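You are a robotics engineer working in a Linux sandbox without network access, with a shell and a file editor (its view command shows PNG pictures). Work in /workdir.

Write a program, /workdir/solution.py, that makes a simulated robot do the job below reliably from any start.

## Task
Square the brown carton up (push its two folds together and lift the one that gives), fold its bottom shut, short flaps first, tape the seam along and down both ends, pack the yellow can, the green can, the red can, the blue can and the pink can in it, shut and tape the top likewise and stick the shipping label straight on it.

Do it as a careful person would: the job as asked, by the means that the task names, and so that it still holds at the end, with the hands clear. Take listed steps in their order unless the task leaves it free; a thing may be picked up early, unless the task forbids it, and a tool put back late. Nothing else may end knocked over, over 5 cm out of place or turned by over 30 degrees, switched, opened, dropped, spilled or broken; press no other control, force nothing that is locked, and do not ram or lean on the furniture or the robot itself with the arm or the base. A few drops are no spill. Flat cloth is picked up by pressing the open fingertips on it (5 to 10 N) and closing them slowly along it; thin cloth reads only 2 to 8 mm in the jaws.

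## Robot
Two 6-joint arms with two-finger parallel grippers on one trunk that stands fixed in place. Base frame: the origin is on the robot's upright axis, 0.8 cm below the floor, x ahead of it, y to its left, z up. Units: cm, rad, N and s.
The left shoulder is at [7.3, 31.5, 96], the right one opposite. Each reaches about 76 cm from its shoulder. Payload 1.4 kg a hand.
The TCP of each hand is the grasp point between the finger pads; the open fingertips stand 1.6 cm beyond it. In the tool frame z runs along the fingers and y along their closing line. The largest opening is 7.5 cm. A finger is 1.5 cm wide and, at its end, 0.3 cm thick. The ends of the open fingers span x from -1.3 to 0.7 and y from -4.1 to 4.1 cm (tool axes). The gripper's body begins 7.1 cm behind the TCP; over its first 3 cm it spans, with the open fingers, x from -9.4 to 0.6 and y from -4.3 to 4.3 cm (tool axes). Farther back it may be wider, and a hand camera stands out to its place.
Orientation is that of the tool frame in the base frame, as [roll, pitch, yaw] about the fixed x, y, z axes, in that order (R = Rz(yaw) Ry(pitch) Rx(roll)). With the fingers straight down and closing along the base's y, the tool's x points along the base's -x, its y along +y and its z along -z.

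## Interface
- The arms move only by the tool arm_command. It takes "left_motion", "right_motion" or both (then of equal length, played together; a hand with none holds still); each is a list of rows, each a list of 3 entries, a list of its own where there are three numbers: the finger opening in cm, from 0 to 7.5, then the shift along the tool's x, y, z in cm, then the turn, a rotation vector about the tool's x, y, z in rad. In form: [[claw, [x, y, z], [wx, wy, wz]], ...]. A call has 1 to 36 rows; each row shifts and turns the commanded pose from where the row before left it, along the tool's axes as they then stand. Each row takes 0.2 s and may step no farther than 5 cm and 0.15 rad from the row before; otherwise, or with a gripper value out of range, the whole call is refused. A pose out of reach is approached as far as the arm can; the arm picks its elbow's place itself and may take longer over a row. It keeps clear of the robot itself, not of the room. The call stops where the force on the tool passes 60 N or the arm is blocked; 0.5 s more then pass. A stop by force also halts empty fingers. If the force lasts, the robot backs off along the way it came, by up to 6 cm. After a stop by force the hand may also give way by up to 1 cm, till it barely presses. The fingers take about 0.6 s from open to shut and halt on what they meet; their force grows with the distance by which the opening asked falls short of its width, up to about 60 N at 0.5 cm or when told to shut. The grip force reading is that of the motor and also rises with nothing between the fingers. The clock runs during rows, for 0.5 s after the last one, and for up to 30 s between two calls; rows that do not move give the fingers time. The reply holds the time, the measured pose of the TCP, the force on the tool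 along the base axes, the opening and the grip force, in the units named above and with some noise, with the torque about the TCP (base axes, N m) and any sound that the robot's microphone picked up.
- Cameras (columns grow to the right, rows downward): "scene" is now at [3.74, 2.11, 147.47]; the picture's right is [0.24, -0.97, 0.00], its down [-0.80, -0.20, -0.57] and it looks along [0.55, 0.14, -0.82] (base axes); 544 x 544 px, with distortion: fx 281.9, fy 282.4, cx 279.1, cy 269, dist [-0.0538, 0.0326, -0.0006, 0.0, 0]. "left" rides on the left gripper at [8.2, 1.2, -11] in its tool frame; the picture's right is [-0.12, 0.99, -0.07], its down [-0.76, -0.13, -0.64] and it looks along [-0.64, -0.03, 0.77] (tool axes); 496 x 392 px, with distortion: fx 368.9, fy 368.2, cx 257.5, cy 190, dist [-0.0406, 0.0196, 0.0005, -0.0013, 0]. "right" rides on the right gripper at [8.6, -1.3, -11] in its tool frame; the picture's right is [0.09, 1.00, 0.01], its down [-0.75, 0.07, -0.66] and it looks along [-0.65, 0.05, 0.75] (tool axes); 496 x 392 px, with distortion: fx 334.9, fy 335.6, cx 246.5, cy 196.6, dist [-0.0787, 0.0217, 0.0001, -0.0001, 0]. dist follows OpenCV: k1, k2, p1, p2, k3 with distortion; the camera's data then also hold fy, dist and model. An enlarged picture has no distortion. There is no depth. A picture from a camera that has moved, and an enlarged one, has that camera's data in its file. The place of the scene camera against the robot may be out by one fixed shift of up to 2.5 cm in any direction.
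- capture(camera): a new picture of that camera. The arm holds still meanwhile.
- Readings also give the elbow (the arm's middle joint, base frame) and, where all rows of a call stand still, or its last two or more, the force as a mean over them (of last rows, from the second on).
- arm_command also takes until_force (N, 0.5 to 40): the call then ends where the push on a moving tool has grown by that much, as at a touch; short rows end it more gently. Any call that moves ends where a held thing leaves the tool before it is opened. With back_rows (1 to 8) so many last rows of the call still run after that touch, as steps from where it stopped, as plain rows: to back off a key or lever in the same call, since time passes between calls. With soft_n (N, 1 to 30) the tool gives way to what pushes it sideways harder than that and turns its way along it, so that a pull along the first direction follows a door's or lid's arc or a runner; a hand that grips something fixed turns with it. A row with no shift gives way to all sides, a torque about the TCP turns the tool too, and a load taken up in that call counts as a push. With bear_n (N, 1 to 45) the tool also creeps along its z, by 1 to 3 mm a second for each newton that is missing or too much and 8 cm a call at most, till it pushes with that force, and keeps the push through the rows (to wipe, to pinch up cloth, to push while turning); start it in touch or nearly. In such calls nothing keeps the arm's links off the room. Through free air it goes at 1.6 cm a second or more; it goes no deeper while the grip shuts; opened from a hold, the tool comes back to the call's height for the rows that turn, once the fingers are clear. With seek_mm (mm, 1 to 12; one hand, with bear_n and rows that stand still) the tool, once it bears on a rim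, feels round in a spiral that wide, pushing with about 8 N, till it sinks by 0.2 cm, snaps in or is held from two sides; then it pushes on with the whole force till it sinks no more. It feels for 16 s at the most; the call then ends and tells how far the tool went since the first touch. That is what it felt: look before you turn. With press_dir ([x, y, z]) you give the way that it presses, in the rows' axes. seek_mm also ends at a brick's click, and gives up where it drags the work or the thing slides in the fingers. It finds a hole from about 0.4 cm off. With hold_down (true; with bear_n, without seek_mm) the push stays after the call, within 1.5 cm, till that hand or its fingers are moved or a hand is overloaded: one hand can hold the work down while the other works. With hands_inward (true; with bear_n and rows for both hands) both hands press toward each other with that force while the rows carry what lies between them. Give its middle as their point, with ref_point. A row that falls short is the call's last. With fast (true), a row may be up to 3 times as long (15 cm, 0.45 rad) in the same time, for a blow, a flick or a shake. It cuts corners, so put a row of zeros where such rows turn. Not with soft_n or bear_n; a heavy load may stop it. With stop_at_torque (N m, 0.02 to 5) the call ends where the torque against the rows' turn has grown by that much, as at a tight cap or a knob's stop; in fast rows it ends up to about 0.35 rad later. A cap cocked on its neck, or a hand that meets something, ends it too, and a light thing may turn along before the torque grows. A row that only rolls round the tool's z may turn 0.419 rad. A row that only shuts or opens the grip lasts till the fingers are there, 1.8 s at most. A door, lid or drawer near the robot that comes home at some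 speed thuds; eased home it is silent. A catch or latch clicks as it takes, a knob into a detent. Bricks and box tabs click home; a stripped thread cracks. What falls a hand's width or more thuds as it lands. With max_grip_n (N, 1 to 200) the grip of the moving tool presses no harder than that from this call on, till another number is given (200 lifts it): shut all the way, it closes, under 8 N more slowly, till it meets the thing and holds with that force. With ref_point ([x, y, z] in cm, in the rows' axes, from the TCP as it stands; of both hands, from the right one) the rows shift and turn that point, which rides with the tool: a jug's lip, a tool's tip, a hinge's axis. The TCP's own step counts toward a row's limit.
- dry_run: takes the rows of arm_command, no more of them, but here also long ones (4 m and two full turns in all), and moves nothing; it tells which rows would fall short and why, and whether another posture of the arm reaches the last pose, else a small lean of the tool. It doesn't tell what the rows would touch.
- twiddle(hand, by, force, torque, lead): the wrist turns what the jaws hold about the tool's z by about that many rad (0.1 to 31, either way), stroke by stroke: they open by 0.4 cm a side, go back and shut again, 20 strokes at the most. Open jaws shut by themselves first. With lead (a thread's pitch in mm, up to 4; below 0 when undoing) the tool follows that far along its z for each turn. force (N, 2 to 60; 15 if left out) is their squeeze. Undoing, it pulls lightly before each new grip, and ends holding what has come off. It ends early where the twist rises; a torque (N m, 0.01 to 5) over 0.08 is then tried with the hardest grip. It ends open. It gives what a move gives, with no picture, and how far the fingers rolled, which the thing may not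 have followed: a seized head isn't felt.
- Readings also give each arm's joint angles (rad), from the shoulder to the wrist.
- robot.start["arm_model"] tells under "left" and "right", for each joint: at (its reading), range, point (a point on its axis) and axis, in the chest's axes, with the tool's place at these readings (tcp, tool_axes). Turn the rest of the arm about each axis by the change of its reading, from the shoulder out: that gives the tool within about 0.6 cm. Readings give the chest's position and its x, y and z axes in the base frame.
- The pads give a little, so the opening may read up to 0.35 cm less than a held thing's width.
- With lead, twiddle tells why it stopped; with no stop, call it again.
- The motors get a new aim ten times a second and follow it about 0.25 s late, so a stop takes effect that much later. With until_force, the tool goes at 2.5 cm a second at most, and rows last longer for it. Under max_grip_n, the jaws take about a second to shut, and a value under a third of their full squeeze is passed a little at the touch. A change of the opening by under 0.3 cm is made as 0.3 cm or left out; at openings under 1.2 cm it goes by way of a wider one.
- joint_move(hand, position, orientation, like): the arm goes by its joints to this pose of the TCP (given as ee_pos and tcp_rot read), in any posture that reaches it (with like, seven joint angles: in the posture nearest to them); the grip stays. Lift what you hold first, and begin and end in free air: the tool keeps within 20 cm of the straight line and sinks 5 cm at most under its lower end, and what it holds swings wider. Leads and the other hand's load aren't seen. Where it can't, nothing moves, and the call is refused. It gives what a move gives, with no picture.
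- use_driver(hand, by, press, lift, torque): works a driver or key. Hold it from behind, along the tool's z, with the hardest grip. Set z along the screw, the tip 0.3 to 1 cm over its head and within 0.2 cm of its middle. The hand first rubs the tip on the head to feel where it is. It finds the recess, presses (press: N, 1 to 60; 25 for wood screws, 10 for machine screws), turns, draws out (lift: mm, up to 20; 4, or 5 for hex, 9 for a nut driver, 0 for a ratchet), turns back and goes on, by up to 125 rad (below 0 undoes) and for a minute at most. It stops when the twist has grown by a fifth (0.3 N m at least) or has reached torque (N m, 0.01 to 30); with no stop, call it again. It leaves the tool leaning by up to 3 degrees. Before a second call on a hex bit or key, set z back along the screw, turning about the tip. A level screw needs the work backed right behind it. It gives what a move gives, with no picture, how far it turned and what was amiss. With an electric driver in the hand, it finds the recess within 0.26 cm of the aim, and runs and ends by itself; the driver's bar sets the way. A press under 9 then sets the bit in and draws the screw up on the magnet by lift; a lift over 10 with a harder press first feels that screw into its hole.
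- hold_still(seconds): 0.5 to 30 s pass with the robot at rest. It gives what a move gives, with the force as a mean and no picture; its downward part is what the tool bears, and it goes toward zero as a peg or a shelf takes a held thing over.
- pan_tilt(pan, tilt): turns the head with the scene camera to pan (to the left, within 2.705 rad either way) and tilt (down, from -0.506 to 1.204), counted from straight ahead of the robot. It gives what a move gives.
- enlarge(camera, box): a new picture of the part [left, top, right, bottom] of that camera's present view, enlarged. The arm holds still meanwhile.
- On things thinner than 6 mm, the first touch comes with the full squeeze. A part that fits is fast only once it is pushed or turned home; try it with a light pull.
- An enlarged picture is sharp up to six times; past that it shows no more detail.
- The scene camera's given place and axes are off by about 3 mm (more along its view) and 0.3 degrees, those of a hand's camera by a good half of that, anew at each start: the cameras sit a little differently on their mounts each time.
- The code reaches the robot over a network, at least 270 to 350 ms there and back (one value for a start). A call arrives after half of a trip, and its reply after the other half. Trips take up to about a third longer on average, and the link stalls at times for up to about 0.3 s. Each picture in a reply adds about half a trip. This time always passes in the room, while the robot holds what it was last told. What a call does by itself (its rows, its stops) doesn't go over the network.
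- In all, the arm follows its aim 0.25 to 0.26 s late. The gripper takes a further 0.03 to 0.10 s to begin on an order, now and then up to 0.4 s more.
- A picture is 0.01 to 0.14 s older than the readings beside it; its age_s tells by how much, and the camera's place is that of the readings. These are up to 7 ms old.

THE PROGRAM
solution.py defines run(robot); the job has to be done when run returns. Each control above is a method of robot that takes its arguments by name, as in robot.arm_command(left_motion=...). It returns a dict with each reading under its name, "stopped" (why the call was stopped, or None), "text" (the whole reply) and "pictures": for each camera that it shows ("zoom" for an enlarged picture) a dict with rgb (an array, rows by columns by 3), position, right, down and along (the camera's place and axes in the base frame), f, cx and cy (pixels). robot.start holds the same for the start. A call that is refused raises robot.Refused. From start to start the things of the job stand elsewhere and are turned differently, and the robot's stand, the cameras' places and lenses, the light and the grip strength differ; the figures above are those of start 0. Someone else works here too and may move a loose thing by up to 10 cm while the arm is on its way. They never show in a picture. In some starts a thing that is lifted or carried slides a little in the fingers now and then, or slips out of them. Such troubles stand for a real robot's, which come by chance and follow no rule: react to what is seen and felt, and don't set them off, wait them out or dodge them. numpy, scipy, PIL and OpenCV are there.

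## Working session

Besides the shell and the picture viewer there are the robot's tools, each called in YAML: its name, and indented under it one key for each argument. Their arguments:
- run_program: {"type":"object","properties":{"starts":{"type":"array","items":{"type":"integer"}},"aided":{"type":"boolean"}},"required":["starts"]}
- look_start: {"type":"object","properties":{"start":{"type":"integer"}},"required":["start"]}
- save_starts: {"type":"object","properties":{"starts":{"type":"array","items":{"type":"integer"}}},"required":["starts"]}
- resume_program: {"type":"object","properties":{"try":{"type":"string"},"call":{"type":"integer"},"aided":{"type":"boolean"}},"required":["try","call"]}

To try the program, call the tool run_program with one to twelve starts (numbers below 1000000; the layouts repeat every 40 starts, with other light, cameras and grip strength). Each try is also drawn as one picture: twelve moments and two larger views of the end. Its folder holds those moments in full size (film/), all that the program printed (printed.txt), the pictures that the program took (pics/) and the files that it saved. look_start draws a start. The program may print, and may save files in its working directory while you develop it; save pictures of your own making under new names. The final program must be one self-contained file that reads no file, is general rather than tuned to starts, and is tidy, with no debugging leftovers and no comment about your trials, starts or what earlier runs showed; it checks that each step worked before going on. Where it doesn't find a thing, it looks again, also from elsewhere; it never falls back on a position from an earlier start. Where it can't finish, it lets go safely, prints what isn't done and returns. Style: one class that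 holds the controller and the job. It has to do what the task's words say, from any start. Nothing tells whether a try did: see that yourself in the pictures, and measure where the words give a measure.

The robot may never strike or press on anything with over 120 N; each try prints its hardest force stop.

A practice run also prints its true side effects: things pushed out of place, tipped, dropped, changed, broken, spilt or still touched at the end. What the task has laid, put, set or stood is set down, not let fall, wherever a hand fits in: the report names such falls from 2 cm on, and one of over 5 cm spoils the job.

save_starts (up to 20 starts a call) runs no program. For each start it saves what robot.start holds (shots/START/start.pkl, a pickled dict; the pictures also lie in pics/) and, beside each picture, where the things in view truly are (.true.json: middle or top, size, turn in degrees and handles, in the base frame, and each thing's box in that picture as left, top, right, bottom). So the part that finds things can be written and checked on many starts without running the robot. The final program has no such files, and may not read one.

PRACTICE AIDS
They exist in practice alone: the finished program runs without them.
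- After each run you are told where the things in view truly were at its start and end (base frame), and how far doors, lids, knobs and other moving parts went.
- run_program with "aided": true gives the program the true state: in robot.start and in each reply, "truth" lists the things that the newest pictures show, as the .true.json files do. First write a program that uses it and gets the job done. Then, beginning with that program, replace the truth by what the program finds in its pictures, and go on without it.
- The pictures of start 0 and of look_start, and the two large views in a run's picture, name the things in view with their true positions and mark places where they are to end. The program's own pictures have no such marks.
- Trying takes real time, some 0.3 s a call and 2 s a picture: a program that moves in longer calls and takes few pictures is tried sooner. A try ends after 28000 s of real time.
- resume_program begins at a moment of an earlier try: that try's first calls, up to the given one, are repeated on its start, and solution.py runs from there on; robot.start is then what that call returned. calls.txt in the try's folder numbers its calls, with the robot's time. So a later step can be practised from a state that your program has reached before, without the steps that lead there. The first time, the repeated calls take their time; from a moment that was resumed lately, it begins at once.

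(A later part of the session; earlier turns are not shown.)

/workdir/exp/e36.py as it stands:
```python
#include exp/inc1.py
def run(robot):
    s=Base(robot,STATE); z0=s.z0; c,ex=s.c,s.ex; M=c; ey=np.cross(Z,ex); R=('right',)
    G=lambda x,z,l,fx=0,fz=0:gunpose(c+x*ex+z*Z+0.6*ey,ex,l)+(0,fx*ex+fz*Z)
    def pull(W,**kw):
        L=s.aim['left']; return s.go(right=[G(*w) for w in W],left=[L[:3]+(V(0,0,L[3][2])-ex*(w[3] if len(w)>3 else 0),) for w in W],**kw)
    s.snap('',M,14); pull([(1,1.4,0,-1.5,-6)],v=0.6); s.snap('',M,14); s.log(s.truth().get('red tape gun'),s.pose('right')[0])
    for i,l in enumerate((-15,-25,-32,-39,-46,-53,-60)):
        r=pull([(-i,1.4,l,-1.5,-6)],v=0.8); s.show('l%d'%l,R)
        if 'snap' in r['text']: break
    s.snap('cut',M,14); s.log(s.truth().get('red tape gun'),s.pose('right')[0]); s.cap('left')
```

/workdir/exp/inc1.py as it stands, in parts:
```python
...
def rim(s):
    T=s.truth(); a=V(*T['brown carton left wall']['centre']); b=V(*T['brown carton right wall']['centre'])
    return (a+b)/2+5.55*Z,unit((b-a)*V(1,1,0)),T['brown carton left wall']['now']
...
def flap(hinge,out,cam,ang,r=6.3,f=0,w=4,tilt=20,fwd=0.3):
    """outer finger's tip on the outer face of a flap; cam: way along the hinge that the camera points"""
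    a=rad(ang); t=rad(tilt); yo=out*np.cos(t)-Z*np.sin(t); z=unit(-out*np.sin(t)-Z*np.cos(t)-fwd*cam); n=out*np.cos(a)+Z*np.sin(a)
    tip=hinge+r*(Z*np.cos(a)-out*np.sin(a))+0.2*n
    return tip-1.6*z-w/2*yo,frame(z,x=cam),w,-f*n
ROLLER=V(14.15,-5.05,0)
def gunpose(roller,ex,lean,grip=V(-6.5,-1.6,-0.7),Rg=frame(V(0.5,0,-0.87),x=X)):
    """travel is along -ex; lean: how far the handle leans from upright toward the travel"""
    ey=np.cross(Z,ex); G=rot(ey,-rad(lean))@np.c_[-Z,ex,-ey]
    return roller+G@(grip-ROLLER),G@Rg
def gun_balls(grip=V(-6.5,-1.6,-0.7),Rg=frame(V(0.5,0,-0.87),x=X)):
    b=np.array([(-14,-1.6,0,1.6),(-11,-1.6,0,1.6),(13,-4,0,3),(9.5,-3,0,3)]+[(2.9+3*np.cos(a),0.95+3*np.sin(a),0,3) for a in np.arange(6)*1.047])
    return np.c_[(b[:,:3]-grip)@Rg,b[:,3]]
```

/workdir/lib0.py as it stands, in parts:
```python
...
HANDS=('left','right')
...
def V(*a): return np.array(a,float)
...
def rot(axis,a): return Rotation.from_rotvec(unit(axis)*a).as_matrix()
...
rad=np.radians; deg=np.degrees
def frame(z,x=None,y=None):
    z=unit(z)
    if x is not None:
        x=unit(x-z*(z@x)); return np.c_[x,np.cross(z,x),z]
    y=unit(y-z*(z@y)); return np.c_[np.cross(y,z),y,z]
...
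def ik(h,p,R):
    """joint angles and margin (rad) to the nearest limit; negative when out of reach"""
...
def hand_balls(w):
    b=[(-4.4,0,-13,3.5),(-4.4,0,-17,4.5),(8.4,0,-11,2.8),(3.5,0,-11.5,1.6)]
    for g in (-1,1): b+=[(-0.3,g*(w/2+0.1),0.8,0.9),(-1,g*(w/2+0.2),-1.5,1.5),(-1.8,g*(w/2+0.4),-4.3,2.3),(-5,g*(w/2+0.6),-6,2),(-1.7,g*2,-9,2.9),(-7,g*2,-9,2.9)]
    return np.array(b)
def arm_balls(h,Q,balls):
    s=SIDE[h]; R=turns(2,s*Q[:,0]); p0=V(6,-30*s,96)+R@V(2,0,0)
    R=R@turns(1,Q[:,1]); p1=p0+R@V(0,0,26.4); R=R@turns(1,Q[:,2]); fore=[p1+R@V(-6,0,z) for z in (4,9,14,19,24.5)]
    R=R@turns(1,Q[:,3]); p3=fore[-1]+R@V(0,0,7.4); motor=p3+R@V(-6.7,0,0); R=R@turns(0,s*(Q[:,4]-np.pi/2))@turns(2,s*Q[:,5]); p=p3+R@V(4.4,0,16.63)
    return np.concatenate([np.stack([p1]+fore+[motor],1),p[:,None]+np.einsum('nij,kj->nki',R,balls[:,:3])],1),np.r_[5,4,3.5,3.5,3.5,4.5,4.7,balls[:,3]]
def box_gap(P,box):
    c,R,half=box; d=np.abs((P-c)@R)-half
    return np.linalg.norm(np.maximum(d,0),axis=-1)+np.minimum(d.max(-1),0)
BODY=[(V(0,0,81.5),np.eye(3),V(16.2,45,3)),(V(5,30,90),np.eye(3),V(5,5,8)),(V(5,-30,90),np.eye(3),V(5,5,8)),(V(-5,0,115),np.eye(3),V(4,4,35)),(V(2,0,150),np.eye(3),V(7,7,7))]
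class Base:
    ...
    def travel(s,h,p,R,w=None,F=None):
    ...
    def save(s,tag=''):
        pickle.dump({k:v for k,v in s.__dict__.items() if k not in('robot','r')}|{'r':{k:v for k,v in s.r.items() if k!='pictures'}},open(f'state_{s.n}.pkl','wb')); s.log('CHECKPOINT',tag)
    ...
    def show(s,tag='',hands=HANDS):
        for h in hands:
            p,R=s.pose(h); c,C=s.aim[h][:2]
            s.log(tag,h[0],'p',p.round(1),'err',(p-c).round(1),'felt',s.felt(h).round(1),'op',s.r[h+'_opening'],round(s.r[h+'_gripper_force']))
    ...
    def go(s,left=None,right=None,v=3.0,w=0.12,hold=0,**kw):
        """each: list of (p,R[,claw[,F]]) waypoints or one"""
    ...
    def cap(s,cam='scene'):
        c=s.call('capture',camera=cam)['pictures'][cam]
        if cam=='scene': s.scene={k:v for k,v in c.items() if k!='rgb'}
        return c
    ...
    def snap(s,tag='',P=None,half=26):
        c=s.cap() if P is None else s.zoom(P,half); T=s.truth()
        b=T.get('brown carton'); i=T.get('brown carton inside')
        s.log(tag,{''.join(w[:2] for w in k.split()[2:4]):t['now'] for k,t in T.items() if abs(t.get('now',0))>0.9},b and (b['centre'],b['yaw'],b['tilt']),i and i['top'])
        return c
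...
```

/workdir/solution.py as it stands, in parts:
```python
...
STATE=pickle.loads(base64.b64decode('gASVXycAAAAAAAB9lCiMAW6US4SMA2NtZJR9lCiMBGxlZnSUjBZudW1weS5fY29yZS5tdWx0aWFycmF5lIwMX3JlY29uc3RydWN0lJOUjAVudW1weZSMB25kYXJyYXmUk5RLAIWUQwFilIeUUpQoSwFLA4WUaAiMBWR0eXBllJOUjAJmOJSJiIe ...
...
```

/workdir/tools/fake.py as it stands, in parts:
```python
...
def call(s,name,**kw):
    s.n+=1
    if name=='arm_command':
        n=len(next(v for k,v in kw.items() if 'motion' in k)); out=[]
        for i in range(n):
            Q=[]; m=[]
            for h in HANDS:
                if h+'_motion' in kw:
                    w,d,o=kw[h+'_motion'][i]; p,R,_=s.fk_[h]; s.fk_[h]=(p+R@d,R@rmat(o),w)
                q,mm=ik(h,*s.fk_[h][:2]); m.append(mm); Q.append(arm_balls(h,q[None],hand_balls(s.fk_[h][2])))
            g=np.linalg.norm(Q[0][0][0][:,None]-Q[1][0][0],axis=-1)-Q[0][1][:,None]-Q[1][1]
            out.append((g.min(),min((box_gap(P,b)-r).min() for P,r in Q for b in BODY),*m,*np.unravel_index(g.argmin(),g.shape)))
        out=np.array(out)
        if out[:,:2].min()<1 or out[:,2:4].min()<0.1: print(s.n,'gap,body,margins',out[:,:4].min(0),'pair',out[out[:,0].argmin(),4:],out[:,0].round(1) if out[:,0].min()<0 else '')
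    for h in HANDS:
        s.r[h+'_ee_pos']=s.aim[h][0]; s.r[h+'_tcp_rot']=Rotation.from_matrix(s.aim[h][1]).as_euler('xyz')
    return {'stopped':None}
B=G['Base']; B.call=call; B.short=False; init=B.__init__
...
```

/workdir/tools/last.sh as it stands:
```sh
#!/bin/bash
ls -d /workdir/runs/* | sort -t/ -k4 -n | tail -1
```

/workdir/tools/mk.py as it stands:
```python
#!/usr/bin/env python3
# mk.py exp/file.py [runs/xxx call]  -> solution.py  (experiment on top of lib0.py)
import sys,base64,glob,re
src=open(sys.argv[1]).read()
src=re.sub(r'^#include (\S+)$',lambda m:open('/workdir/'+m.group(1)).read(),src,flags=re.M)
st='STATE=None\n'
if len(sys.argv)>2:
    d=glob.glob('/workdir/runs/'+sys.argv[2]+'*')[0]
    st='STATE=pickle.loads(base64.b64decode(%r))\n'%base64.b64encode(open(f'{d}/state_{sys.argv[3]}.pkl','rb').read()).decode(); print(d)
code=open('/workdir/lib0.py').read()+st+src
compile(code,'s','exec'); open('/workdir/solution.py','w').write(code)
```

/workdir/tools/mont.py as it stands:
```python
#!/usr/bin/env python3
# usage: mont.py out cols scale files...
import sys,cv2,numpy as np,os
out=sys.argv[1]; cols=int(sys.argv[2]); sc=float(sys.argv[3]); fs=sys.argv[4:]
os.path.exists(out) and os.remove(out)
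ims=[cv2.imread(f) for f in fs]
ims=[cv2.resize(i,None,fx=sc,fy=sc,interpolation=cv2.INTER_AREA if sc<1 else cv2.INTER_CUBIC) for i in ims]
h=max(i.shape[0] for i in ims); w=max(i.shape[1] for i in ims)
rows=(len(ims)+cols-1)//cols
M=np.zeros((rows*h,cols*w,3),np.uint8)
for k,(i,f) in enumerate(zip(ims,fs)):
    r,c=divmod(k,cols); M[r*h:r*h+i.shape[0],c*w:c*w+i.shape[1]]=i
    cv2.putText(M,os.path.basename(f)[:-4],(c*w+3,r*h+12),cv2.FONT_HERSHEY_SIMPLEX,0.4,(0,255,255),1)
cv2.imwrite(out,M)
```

```bash
cd /workdir && d=$(tools/last.sh) && cut -c1-300 $d/log.txt && tools/mont.py /tmp/m.jpg 4 0.65 $d/p*.jpg
```

```text
[133]  {'babo': 90.2, 'bawa': 92.5, 'lebo': 93.6, 'frbo': 90.4, 'ribo': 92.6, 'lewa': 87.5, 'riwa': 87.5} ([37.0, -7.2, 86.6], -27.0, 90) [40.5, -0.3, 91.5]
[134] TEXT heard: rip, rip
[135]  {'babo': 90.2, 'bawa': 92.5, 'lebo': 93.6, 'frbo': 90.4, 'ribo': 92.6, 'lewa': 87.5, 'riwa': 87.5} ([37.0, -7.2, 86.6], -27.0, 90) [40.5, -0.3, 91.5]
[135] {'name': 'red tape gun', 'centre': [45.0, -1.7, 107.1], 'size': [30.7, 12.5, 5.8], 'yaw': 134.0, 'tilt': 92, 'foot_top_z': [91.2, 123.1], 'handles': [[44.1, -1.5, 116.6]]} [ 44.18  -0.66 115.4 ]
[136] TEXT heard: rip
[136] l-15 r p [ 48.2  -2.6 113. ] err [-0.9  0.5  0.4] felt [-0.7 -0.2 -7. ] op 2.17 53
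[137] TEXT heard: rip
[137] l-25 r p [ 50.2  -3.5 110.8] err [-0.9  0.6 -0. ] felt [-0.7 -1.6 -5.1] op 2.17 53
[138] l-32 r p [ 51.1  -4.2 109. ] err [-0.8  0.4 -0.2] felt [-0.6 -0.9 -5.2] op 2.17 53
[139] l-39 r p [ 52.2  -4.5 108.1] err [-0.5  0.4  0.7] felt [-0.9 -0.4 -5.2] op 2.17 53
[140] l-46 r p [ 53.   -5.3 107.5] err [-0.2 -0.1  2.1] felt [-2.5  0.8 -7.2] op 2.17 53
[141] l-53 r p [ 53.2  -5.2 106.6] err [-0.2  0.1  3.4] felt [-4.  -0.5 -9.1] op 2.17 53
[142] l-60 r p [ 52.6  -5.2 104.9] err [-0.9  0.1  4. ] felt [-3.4  1.4 -9.6] op 2.17 52
[143] cut {'babo': 90.2, 'bawa': 92.5, 'lebo': 93.6, 'frbo': 90.4, 'ribo': 92.6, 'lewa': 87.5, 'riwa': 87.5} ([37.0, -7.2, 86.6], -27.0, 90) [40.5, -0.3, 91.5]
[143] {'name': 'red tape gun', 'centre': [47.5, -2.7, 100.1], 'size': [30.7, 12.5, 5.8], 'yaw': 152.0, 'tilt': 93, 'foot_top_z': [87.7, 112.5], 'handles': [[54.2, -6.5, 105.7]]} [ 52.58  -5.19 104.86]
```

View /tmp/m.jpg

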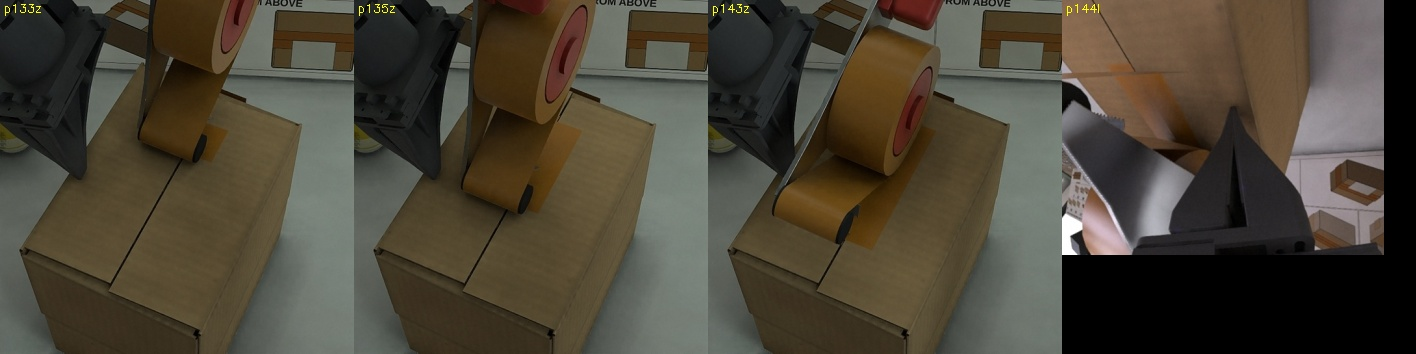

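```bash
cd /workdir && sed -i "s/return {'stopped':None}/return {'stopped':None,'text':''}/" tools/fake.py && python3 - <<'E'
import cv2,numpy as np
a=[cv2.imread(f)[y:y+140,x:x+140] for f,x,y in (('runs/056_start18/p136z.jpg',240,160),('runs/056_start18/p138z.jpg',270,130),('runs/058_start18/p129z.jpg',270,160),('runs/058_start18/p135z.jpg',250,110))]
a.append(cv2.imread('runs/059_start18/p144l.jpg')[60:300,20:260])
cv2.imwrite('/tmp/m.jpg',np.hstack([cv2.resize(i,(360,360),interpolation=cv2.INTER_CUBIC) for i in a]))
E
```

```text
(no output)
```

View /tmp/m.jpg

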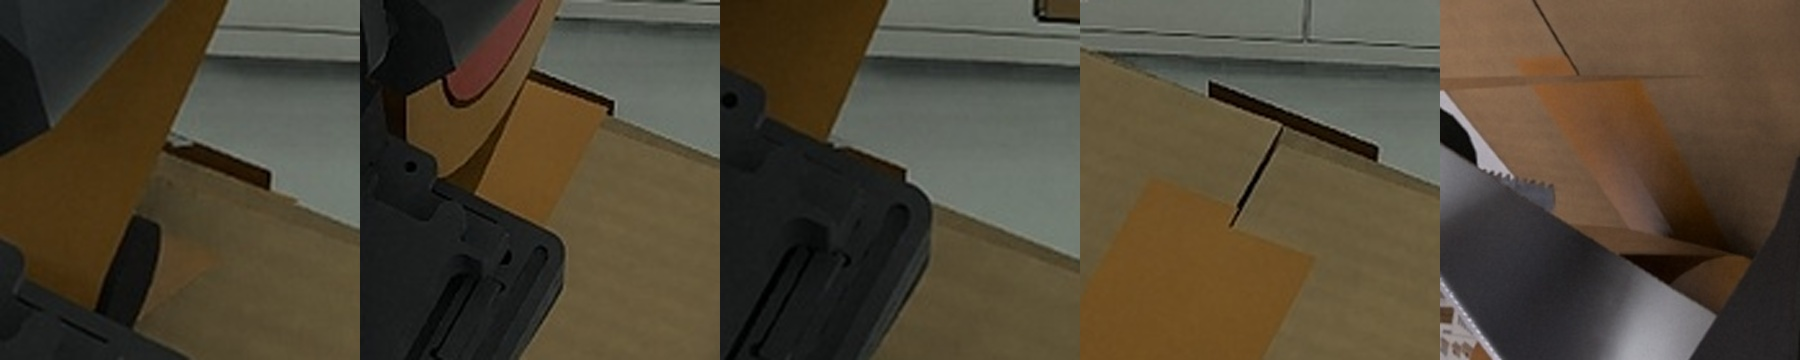

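```bash
cd /workdir && python3 - <<'E'
L=open('exp/e36.py').read().split('\n')[:6]
open('exp/e37.py','w').write('\n'.join(L)+'''
    pull([(4,1.4,0,-1.5,-6),(4,1.4,0,0,0)],v=0.6)
    for i,w in enumerate(((3,2.5,15),(2,3.5,25),(1,4.5,25),(-1,5.5,25),(-3,6.5,25),(-4,6.5,0),(-4,5,-15),(-4.5,4,-25),(-5,4,-35),(-5.5,4,-45),(-6,5,-55),(-7,6,-65),(-8,7,-75))):
        r=pull([w],v=0.8); s.show(str(w),R)
        if i in (2,4,7): s.snap('span',M,14); s.cap('left')
        if 'snap' in r['text']: break
    s.snap('cut',M,14); s.cap('left')
''')
E
tools/mk.py exp/e37.py 058 132; tools/fake.py
```

```text
/workdir/runs/058_start18
144 gap,body,margins [10.26 17.8   0.47  0.08] pair [ 6. 11.] 
146 gap,body,margins [ 9.84 17.8   0.47  0.06] pair [ 6. 11.] 
```

resume_program:
  try: "058_start18"
  call: 132
  aided: true

```text
start 18: the program ran to its end; ended at 263 s after 18 calls; force stops 0; side effects: order box back bottom is still touched; order gun is still touched; picture: runs/060_start18/film.png
truly, at the start (base frame, cm): brown carton middle [42.5, 0.7, 73.6], turned -96.0 degrees; yellow can middle [58.5, 15.8, 77.7], turned 12.0 degrees; brown carton inside top [37.6, 1.2, 81.3], turned -96.0 degrees; green can middle [29.7, 30.5, 77.7], turned 168.0 degrees; red can middle [50.8, 28.5, 77.7], turned -164.0 degrees; blue can middle [43.2, 36.8, 77.7], turned 90.0 degrees; pink can middle [58.2, 24.2, 77.7], turned -165.0 degrees; shipping label middle [49.8, -45.8, 80.9], turned -96.0 degrees; red tape gun middle [33.6, -42.0, 76.3], turned -100.0 degrees; label feeder middle [52.3, -46.0, 77.2], turned -96.0 degrees; brown carton right bottom flap middle [31.7, -16.3, 73.9], turned to -0.0 degrees (shut 90.0, open 0.0); brown carton right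 wall middle [40.7, -17.2, 73.9], turned to 2.0 degrees (shut 90.0, open 0.0); brown carton back bottom flap middle [31.6, -13.2, 74.5], turned to 0.0 degrees (shut 90.0, open 0.0); brown carton back wall middle [41.0, -14.2, 74.5], turned to 178.0 degrees (shut 90.0, open 0.0); brown carton right top flap middle [49.6, -18.1, 73.9], turned to -0.0 degrees (shut 90.0, open 0.0); brown carton back top flap middle [50.3, -15.2, 74.5], turned to 0.0 degrees (shut 90.0, open 0.0)
truly, at the end (base frame, cm): brown carton middle [37.0, -7.2, 86.6], turned -27.0 degrees; yellow can middle [60.0, 16.8, 77.7], turned 11.0 degrees; brown carton inside top [40.5, -0.3, 91.5], turned -27.0 degrees; green can middle [29.7, 30.5, 77.7], turned 168.0 degrees; red can middle [50.8, 28.5, 77.7], turned -164.0 degrees; blue can middle [43.2, 36.8, 77.7], turned 90.0 degrees; pink can middle [58.2, 24.2, 77.7], turned -165.0 degrees; shipping label middle [49.8, -45.8, 80.9], turned -96.0 degrees; brown carton back bottom flap middle [42.8, 2.8, 92.1], turned to 90.2 degrees (shut 90.0, open 0.0); brown carton back wall middle [44.5, 6.2, 86.6], turned to 92.5 degrees (shut 90.0, open 0.0); brown carton left bottom flap middle [34.5, 2.5, 91.6], turned to 92.8 degrees (shut 90.0, open 0.0); red tape gun middle [46.8, -2.5, 103.9], turned 153.0 degrees; brown carton front bottom flap middle [38.7, -3.8, 92.1], turned to 90.4 degrees (shut 90.0, open 0.0); brown carton right bottom flap middle [46.9, -3.4, 91.6], turned to 92.6 degrees (shut 90.0, open 0.0); brown carton left wall middle [31.2, 4.3, 86.6], turned to 87.5 degrees (shut 90.0, open 0.0); brown carton right wall middle [50.3, -5.3, 86.6], turned to 87.5 degrees (shut 90.0, open 0.0)
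truly, parts that move: brown carton right bottom flap turns from 90 (shut) to 0 (open) degrees: -0 at the start, -0 to 92.6 on the way, 92.6 at the end; brown carton right wall turns from 90 (shut) to 0 (open) degrees: 2 at the start, 2 to 87.5 on the way, 87.5 at the end; brown carton back bottom flap turns from 90 (shut) to 0 (open) degrees: 0 at the start, 0 to 90.2 on the way, 90.2 at the end; brown carton back wall turns from 90 (shut) to 0 (open) degrees: 178 at the start, 92.5 to 178 on the way, 92.5 at the end; brown carton right top flap turns from 90 (shut) to 0 (open) degrees: -0 at the start, -0 to -0 on the way, -0 at the end; brown carton back top flap turns from 90 (shut) to 0 (open) degrees: 0 at the start, 0 to 0 on the way, 0 at the end; brown carton left bottom flap turns from 90 (shut) to 0 (open) degrees: 93.6 at the start, 92.8 to 93.6 on the way, 92.8 at the end; brown carton front bottom flap turns from 90 (shut) to 0 (open) degrees: 90.4 at the start, 90.4 to 90.4 on the way, 90.4 at the end
```

```bash
cd /workdir && d=$(tools/last.sh) && grep -v babo $d/log.txt | cut -c1-200 && tools/mont.py /tmp/m.jpg 4 0.65 $d/p*.jpg
```

```text
[133] TEXT heard: rip, rip
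[134] (3, 2.5, 15) r p [ 42.2   0.3 116.4] err [0.  0.1 0.9] felt [-0.2 -0.2 -0.5] op 2.17 53
[135] (2, 3.5, 25) r p [ 38.    2.4 116.5] err [-0.1  0.1  0.7] felt [ 1.   0.5 -2. ] op 2.17 53
[136] (1, 4.5, 25) r p [ 37.1   2.9 117.2] err [-0.1  0.2  0.4] felt [ 0.  -0.1 -0.7] op 2.17 53
[139] (-1, 5.5, 25) r p [ 35.3   3.8 118.4] err [-0.   0.2  0.5] felt [ 0.1 -0.1 -0.8] op 2.17 53
[140] (-3, 6.5, 25) r p [ 33.4   4.7 119.6] err [-0.1  0.2  0.8] felt [ 0.8  0.4 -2.2] op 2.17 53
[143] (-4, 6.5, 0) r p [ 40.8   1.1 119.7] err [-0.   0.2  0.4] felt [-0.3 -0.7  0.4] op 2.17 53
[144] (-4, 5, -15) r p [ 45.4  -1.3 116.6] err [-0.   0.   0.4] felt [-0.2 -0.3 -0.1] op 2.17 53
[145] (-4.5, 4, -25) r p [ 47.8  -2.6 113.7] err [-0.1 -0.1  0.3] felt [-0.2 -0.1 -0.2] op 2.17 53
[148] TEXT heard: snap
[148] (-5, 4, -35) r p [ 49.9  -3.6 111.4] err [-0.1 -0.   0.3] felt [-0.1 -0.1 -0.3] op 2.17 53
```

View /tmp/m.jpg

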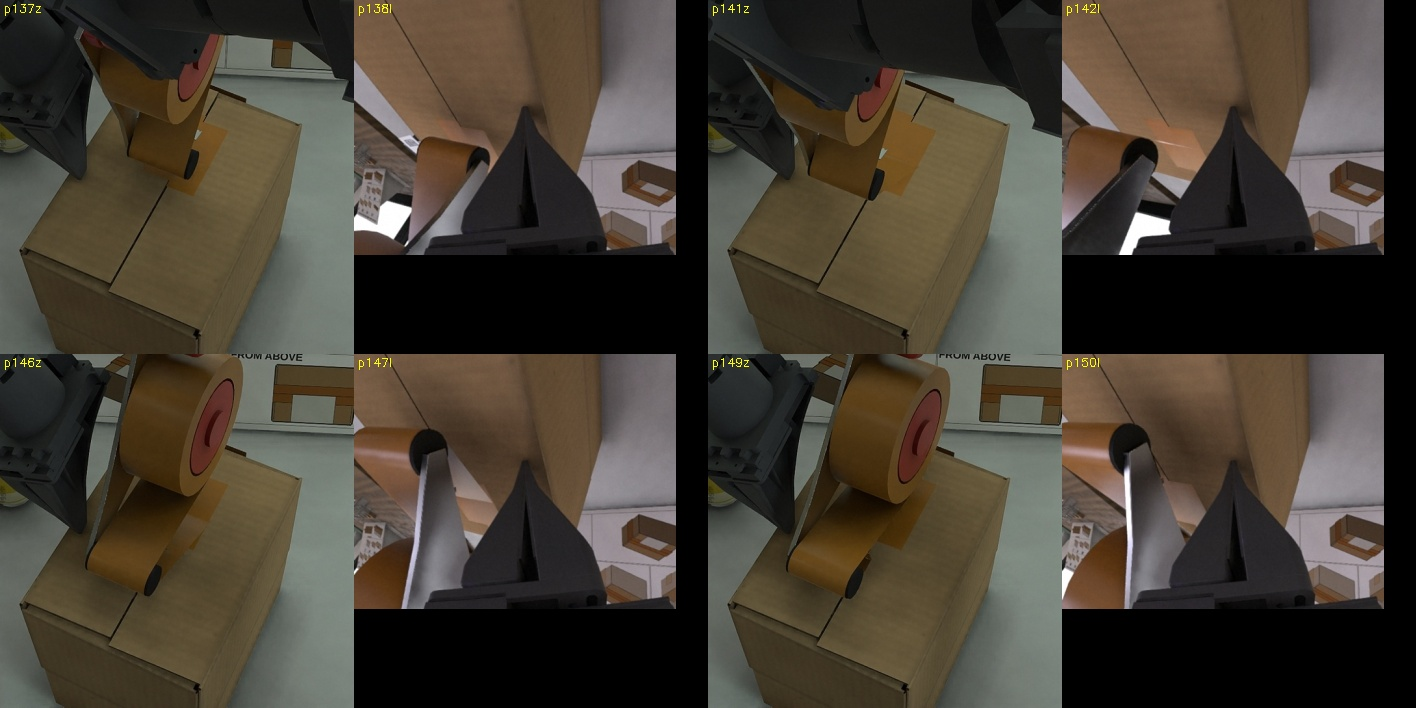

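```bash
cd /workdir; cat > /tmp/c3.py <<'E'
import sys
sys.path.insert(0,'/workdir')
from lib0 import *
exec(open('exp/inc1.py').read())
def ev(L,R,gb):
    I=[ik(h,t[0],t[1]) for h,t in zip(HANDS,(L,R))]
    Q=[arm_balls(h,i[0][None],np.r_[hand_balls(t[2]),gb] if gb is not None and h=='right' else hand_balls(t[2])) for h,t,i in zip(HANDS,(L,R),I)]
    body=min((box_gap(P,b)-r).min() for P,r in Q for b in BODY)
    return (np.linalg.norm(Q[0][0][0][:,None]-Q[1][0][0],axis=-1)-Q[0][1][:,None]-Q[1][1]).min(),body,I[0][1],I[1][1]
res=[]
for cx in (38,41,44,47):
 for cy in (-6,-1,4):
  for yaw in (-40,-30,-20,-10):
   for tilt in (-15,0,15,30):
    ex=rot(Z,rad(yaw))@X; ey=np.cross(Z,ex); grip=V(-6,-1.6,-0.7); Rg=frame(V(np.sin(rad(tilt)),0,-np.cos(rad(tilt))),x=X); gb=gun_balls(grip,Rg); E=[]
    for z in (93.5,85):
        c=V(cx,cy,z); G=lambda x,z,l:gunpose(c+x*ex+z*Z,ex,l,grip,Rg)+(2.2,)
        H=flap(c-4*ex+2.7*ey,ey,-ex,90,0,0,5.5,0,0.3); H2=flap(c-2*ex+6.3*ey,ey,-ex,90,0,0,0,28,0.25)
        E+=[ev(H,G(*w),gb) for w in ((14,-6.5,10),(14,2,20),(11.5,1.5,25),(9,1.4,20))]+[ev(H2,G(*w),gb) for w in ((0,1.4,30),(-13,1,50),(-12,-6.5,50),(-15,-8,25))]
    c=V(cx,cy,93.5); fl=ik('left',*flap(c+8.5*ey,ey,-ex,0,6.3,0,3.5,18,0.25)[:2])[1]
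    m=np.min(E,0); res.append((min(m[0]/8+0.1,m[1]/10,m[2],m[3],fl+0.1),cx,cy,yaw,tilt,*m,fl))
res=np.array(res)
for cx in (38,41,44,47):
    r=res[res[:,1]==cx]; print(r[np.argsort(-r[:,0])[:5]])
E
python3 /tmp/c3.py
```

```text
[[ -0.1   38.    -6.   -10.    30.    -1.57  -0.31   0.33   0.21   0.34]
 [ -0.17  38.    -6.   -10.    15.    -2.19  -0.06   0.33  -0.02   0.34]
 [ -0.22  38.    -1.   -10.    15.    -2.56   1.06   0.44   0.15   0.36]
 [ -0.27  38.     4.   -10.    15.    -2.93  -0.58   0.51   0.34   0.36]
 [ -0.28  38.    -6.   -20.    15.    -3.02  -0.58   0.39   0.2    0.22]]
[[ -0.13  41.    -6.   -10.    30.    -1.83   1.82   0.27   0.19   0.25]
 [ -0.18  41.    -1.   -10.    30.    -2.22   0.12   0.41   0.2    0.3 ]
 [ -0.21  41.    -6.   -10.    15.    -2.45  -0.16   0.27  -0.02   0.25]
 [ -0.23  41.     4.   -10.    30.    -2.62   0.16   0.49   0.08   0.31]
 [ -0.24  41.    -6.   -20.    30.    -2.71  -0.28   0.33   0.42   0.07]]
[[ -0.16  44.    -6.   -10.    30.    -2.08   4.73   0.12   0.05   0.06]
 [ -0.2   44.    -1.   -10.    30.    -2.44   3.44   0.36  -0.     0.21]
 [ -0.23  44.    -6.   -10.    15.    -2.66  -0.02   0.12  -0.01   0.06]
 [ -0.25  44.     4.   -10.    30.    -2.79   3.34   0.45  -0.12   0.23]
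 [ -0.26  44.    -6.   -20.    30.    -2.88   3.01   0.18   0.29  -0.15]]
[[ -0.2   47.    -6.   -10.    30.    -2.29   4.93  -0.06  -0.2   -0.16]
 [ -0.25  47.    -1.   -10.    30.    -2.62   6.61   0.25  -0.25  -0.03]
 [ -0.26  47.    -6.   -10.    15.    -2.84   0.32  -0.06   0.03  -0.16]
 [ -0.28  47.    -6.   -20.    30.    -3.     6.    -0.     0.09  -0.37]
 [ -0.29  47.    -1.   -10.    15.    -3.11   4.61   0.25   0.17  -0.03]]
```

```bash
cd /workdir && sed -i 's/c-4\*ex+2.7/c-6*ex+2.7/; s/((14,-6.5,10),(14,2,20),(11.5,1.5,25),(9,1.4,20))/((14,-6.5,10),(14,2,15),(11.5,1.5,15),(8.5,1.4,14))/; s/(-13,1,50),(-12,-6.5,50)/(-13,1,46),(-12,-6.5,46)/; s/for tilt in (-15,0,15,30)/for tilt in (10,20,30,38)/' /tmp/c3.py && python3 /tmp/c3.py
```

```text
[[  0.15  38.     4.   -10.    10.     0.4    1.89   0.53   0.29   0.36]
 [  0.13  38.    -6.   -20.    10.     0.28   2.44   0.42   0.13   0.22]
 [  0.11  38.    -1.   -10.    10.     0.68   2.82   0.46   0.11   0.36]
 [  0.09  38.     4.   -30.    38.    -0.05   1.12   0.46   0.17   0.15]
 [  0.09  38.     4.   -40.    10.     0.09   1.89   0.29   0.7   -0.01]]
[[  0.2   41.    -1.   -10.    20.     0.78   3.89   0.44   0.23   0.3 ]
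 [  0.15  41.     4.   -10.    20.     0.4    3.34   0.51   0.16   0.31]
 [  0.15  41.    -6.   -20.    30.     0.55   1.5    0.39   0.26   0.07]
 [  0.14  41.    -6.   -20.    20.     0.29   2.7    0.39   0.27   0.07]
 [  0.13  41.    -1.   -20.    30.     0.27   1.51   0.48   0.2    0.17]]
[[  0.14  44.    -1.   -10.    10.     0.34   3.48   0.4    0.15   0.21]
 [  0.1   44.     4.   -10.    10.     0.03   6.13   0.49   0.25   0.23]
 [  0.07  44.     4.   -20.    20.    -0.22   5.01   0.48   0.21   0.07]
 [  0.07  44.    -1.   -20.    10.    -0.22   5.38   0.45   0.34  -0.03]
 [  0.07  44.    -1.   -20.    20.    -0.07   5.48   0.45   0.31  -0.03]]
[[  0.07  47.    -1.   -10.    10.     0.18   4.15   0.34   0.1   -0.03]
 [  0.01  47.     4.   -10.    10.    -0.09   8.52   0.44   0.01   0.11]
 [ -0.05  47.     4.   -20.    10.    -0.34   7.63   0.39   0.3   -0.15]
 [ -0.05  47.     4.   -20.    20.    -0.25   7.32   0.39  -0.01  -0.15]
 [ -0.06  47.    -6.   -10.    10.     0.47   0.15   0.08   0.03  -0.16]]
```

```bash
cd /workdir && sed -i 's/grip=V(-6.5,-1.6,-0.7),Rg=frame(V(0.5,0,-0.87),x=X)/grip=GRIP,Rg=RG/; s/^ROLLER=V(14.15,-5.05,0)/ROLLER=V(14.15,-5.05,0); GRIP=V(-6.2,-1.6,-0.7); RG=frame(V(0.28,0,-0.96),x=X)/' exp/inc1.py && cat > exp/e38.py <<'E'
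#include exp/inc1.py
def run(robot):
    s=Base(robot,STATE); z0=s.z0; c,ex,a=rim(s); s.c,s.ex=c,ex; M=c; ey=np.cross(Z,ex); R=('right',)
    G=rot(Z,rad(-100)); g=V(33.6,-42,76.3); grip=GRIP; Rg=RG
    s.travel('right',g+G@grip+10*Z,G@Rg,5); s.go(right=(g+G@grip,G@Rg),v=2); s.go(right=(None,None,0),hold=3)
    s.load['right']=(4.5,Rg.T@(V(2,-0.5,0)-grip)); s.point['right']=Rg.T@(ROLLER-grip); s.carried={'right':gun_balls()}; del s.world['gun']
    s.go(right=(g+G@grip+15*Z,None),v=1.5)
    H=lambda z,w,f=0:flap(c-6.5*ex+w/2*ey+z*Z,ey,-ex,90,0,f,w,0,0.3)
    s.go(left=[H(8,7.5),H(8,7.5),H(8,7.5),H(3.6,7.5),H(2,6.3,4),H(1,5.7,8),H(0,5.5,24)],v=1)
    s.world['carton']=(c-9.3*Z,np.c_[ex,ey,Z],V(11,8,9.5))
    G=lambda x,z,l,fx=0,fz=0:gunpose(c+x*ex+z*Z+0.6*ey,ex,l)+(0,fx*ex+fz*Z)
    def pull(W,**kw):
        L=s.aim['left']; return s.go(right=[G(*w) for w in W],left=[L[:3]+(V(0,0,L[3][2])-ex*(w[3] if len(w)>3 else 0),) for w in W],**kw)
    s.travel('right',*G(14.5,2,12)[:2]); s.go(right=[G(14,-6.5,8),G(12.2,-6.5,8)],v=1.5); s.save()
    pull([(11.5,-6.5,8,-5)],v=0.5,hold=2); s.show('press')
    pull([(11.5,-5,8,-5,1),(11.5,-0.5,14,-5,1)],v=0.4); s.show('up'); s.snap('up',M+6*ex,12)
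    pull([(11.5,0.7,14,-4,1),(11.2,1.5,14,-2.5,0),(10.5,1.6,14,-1.5,-2),(9.8,1.4,12,-1,-5)],v=0.3); s.show('over'); s.snap('edge',M+6*ex,12)
    pull([(6,1.4,5,-1,-6)],v=0.5)
    L=s.aim['left']; H2=lambda z,f=0:flap(c-2*ex+6.3*ey+z*Z,ey,-ex,90,0,f,0,28,0.2)
    s.go(left=[L[:3],(L[0]+3*Z-ex,None),(H2(3)[0]-4*ex+ey,H2(3)[1]),H2(3),H2(0),H2(0,20)],v=1.5); s.show('hold2'); s.snap('hold2',M,16); s.save()
    pull([(0,1.4,20,-1,-6),(-10,1.4,42,-1,-6)],v=0.6); s.show('top'); s.snap('end',M,16); s.save()
    pull([(-11.3,1.3,45,-1,-3),(-12.2,0.5,47,-0.5,-1.5),(-12.2,-0.7,47,0.5,-1.5),(-11.8,-1.2,47,4,-1.5),(-11.8,-6.5,47,4,-1.5)],v=0.4); s.show('down'); s.snap('down',M-5*ex,16); s.cap('left'); s.save()
    for w in ((-12.8,-7,40),(-13.3,-8,30),(-13.5,-9,20),(-13.5,-10,10)):
        r=pull([w],v=0.7); s.show('cut',R)
        if 'snap' in r['text']: break
    pull([(-16,-7.5,30),(-16,4,30)],v=1); s.travel('right',g+rot(Z,rad(-100))@grip+15*Z,rot(Z,rad(-100))@Rg); s.go(left=[H2(0),H2(6)]); s.snap('off',M-5*ex,16); s.cap('left'); s.save()
E
tools/mk.py exp/e38.py 053 119; tools/fake.py
```

```text
/workdir/runs/053_start18
```

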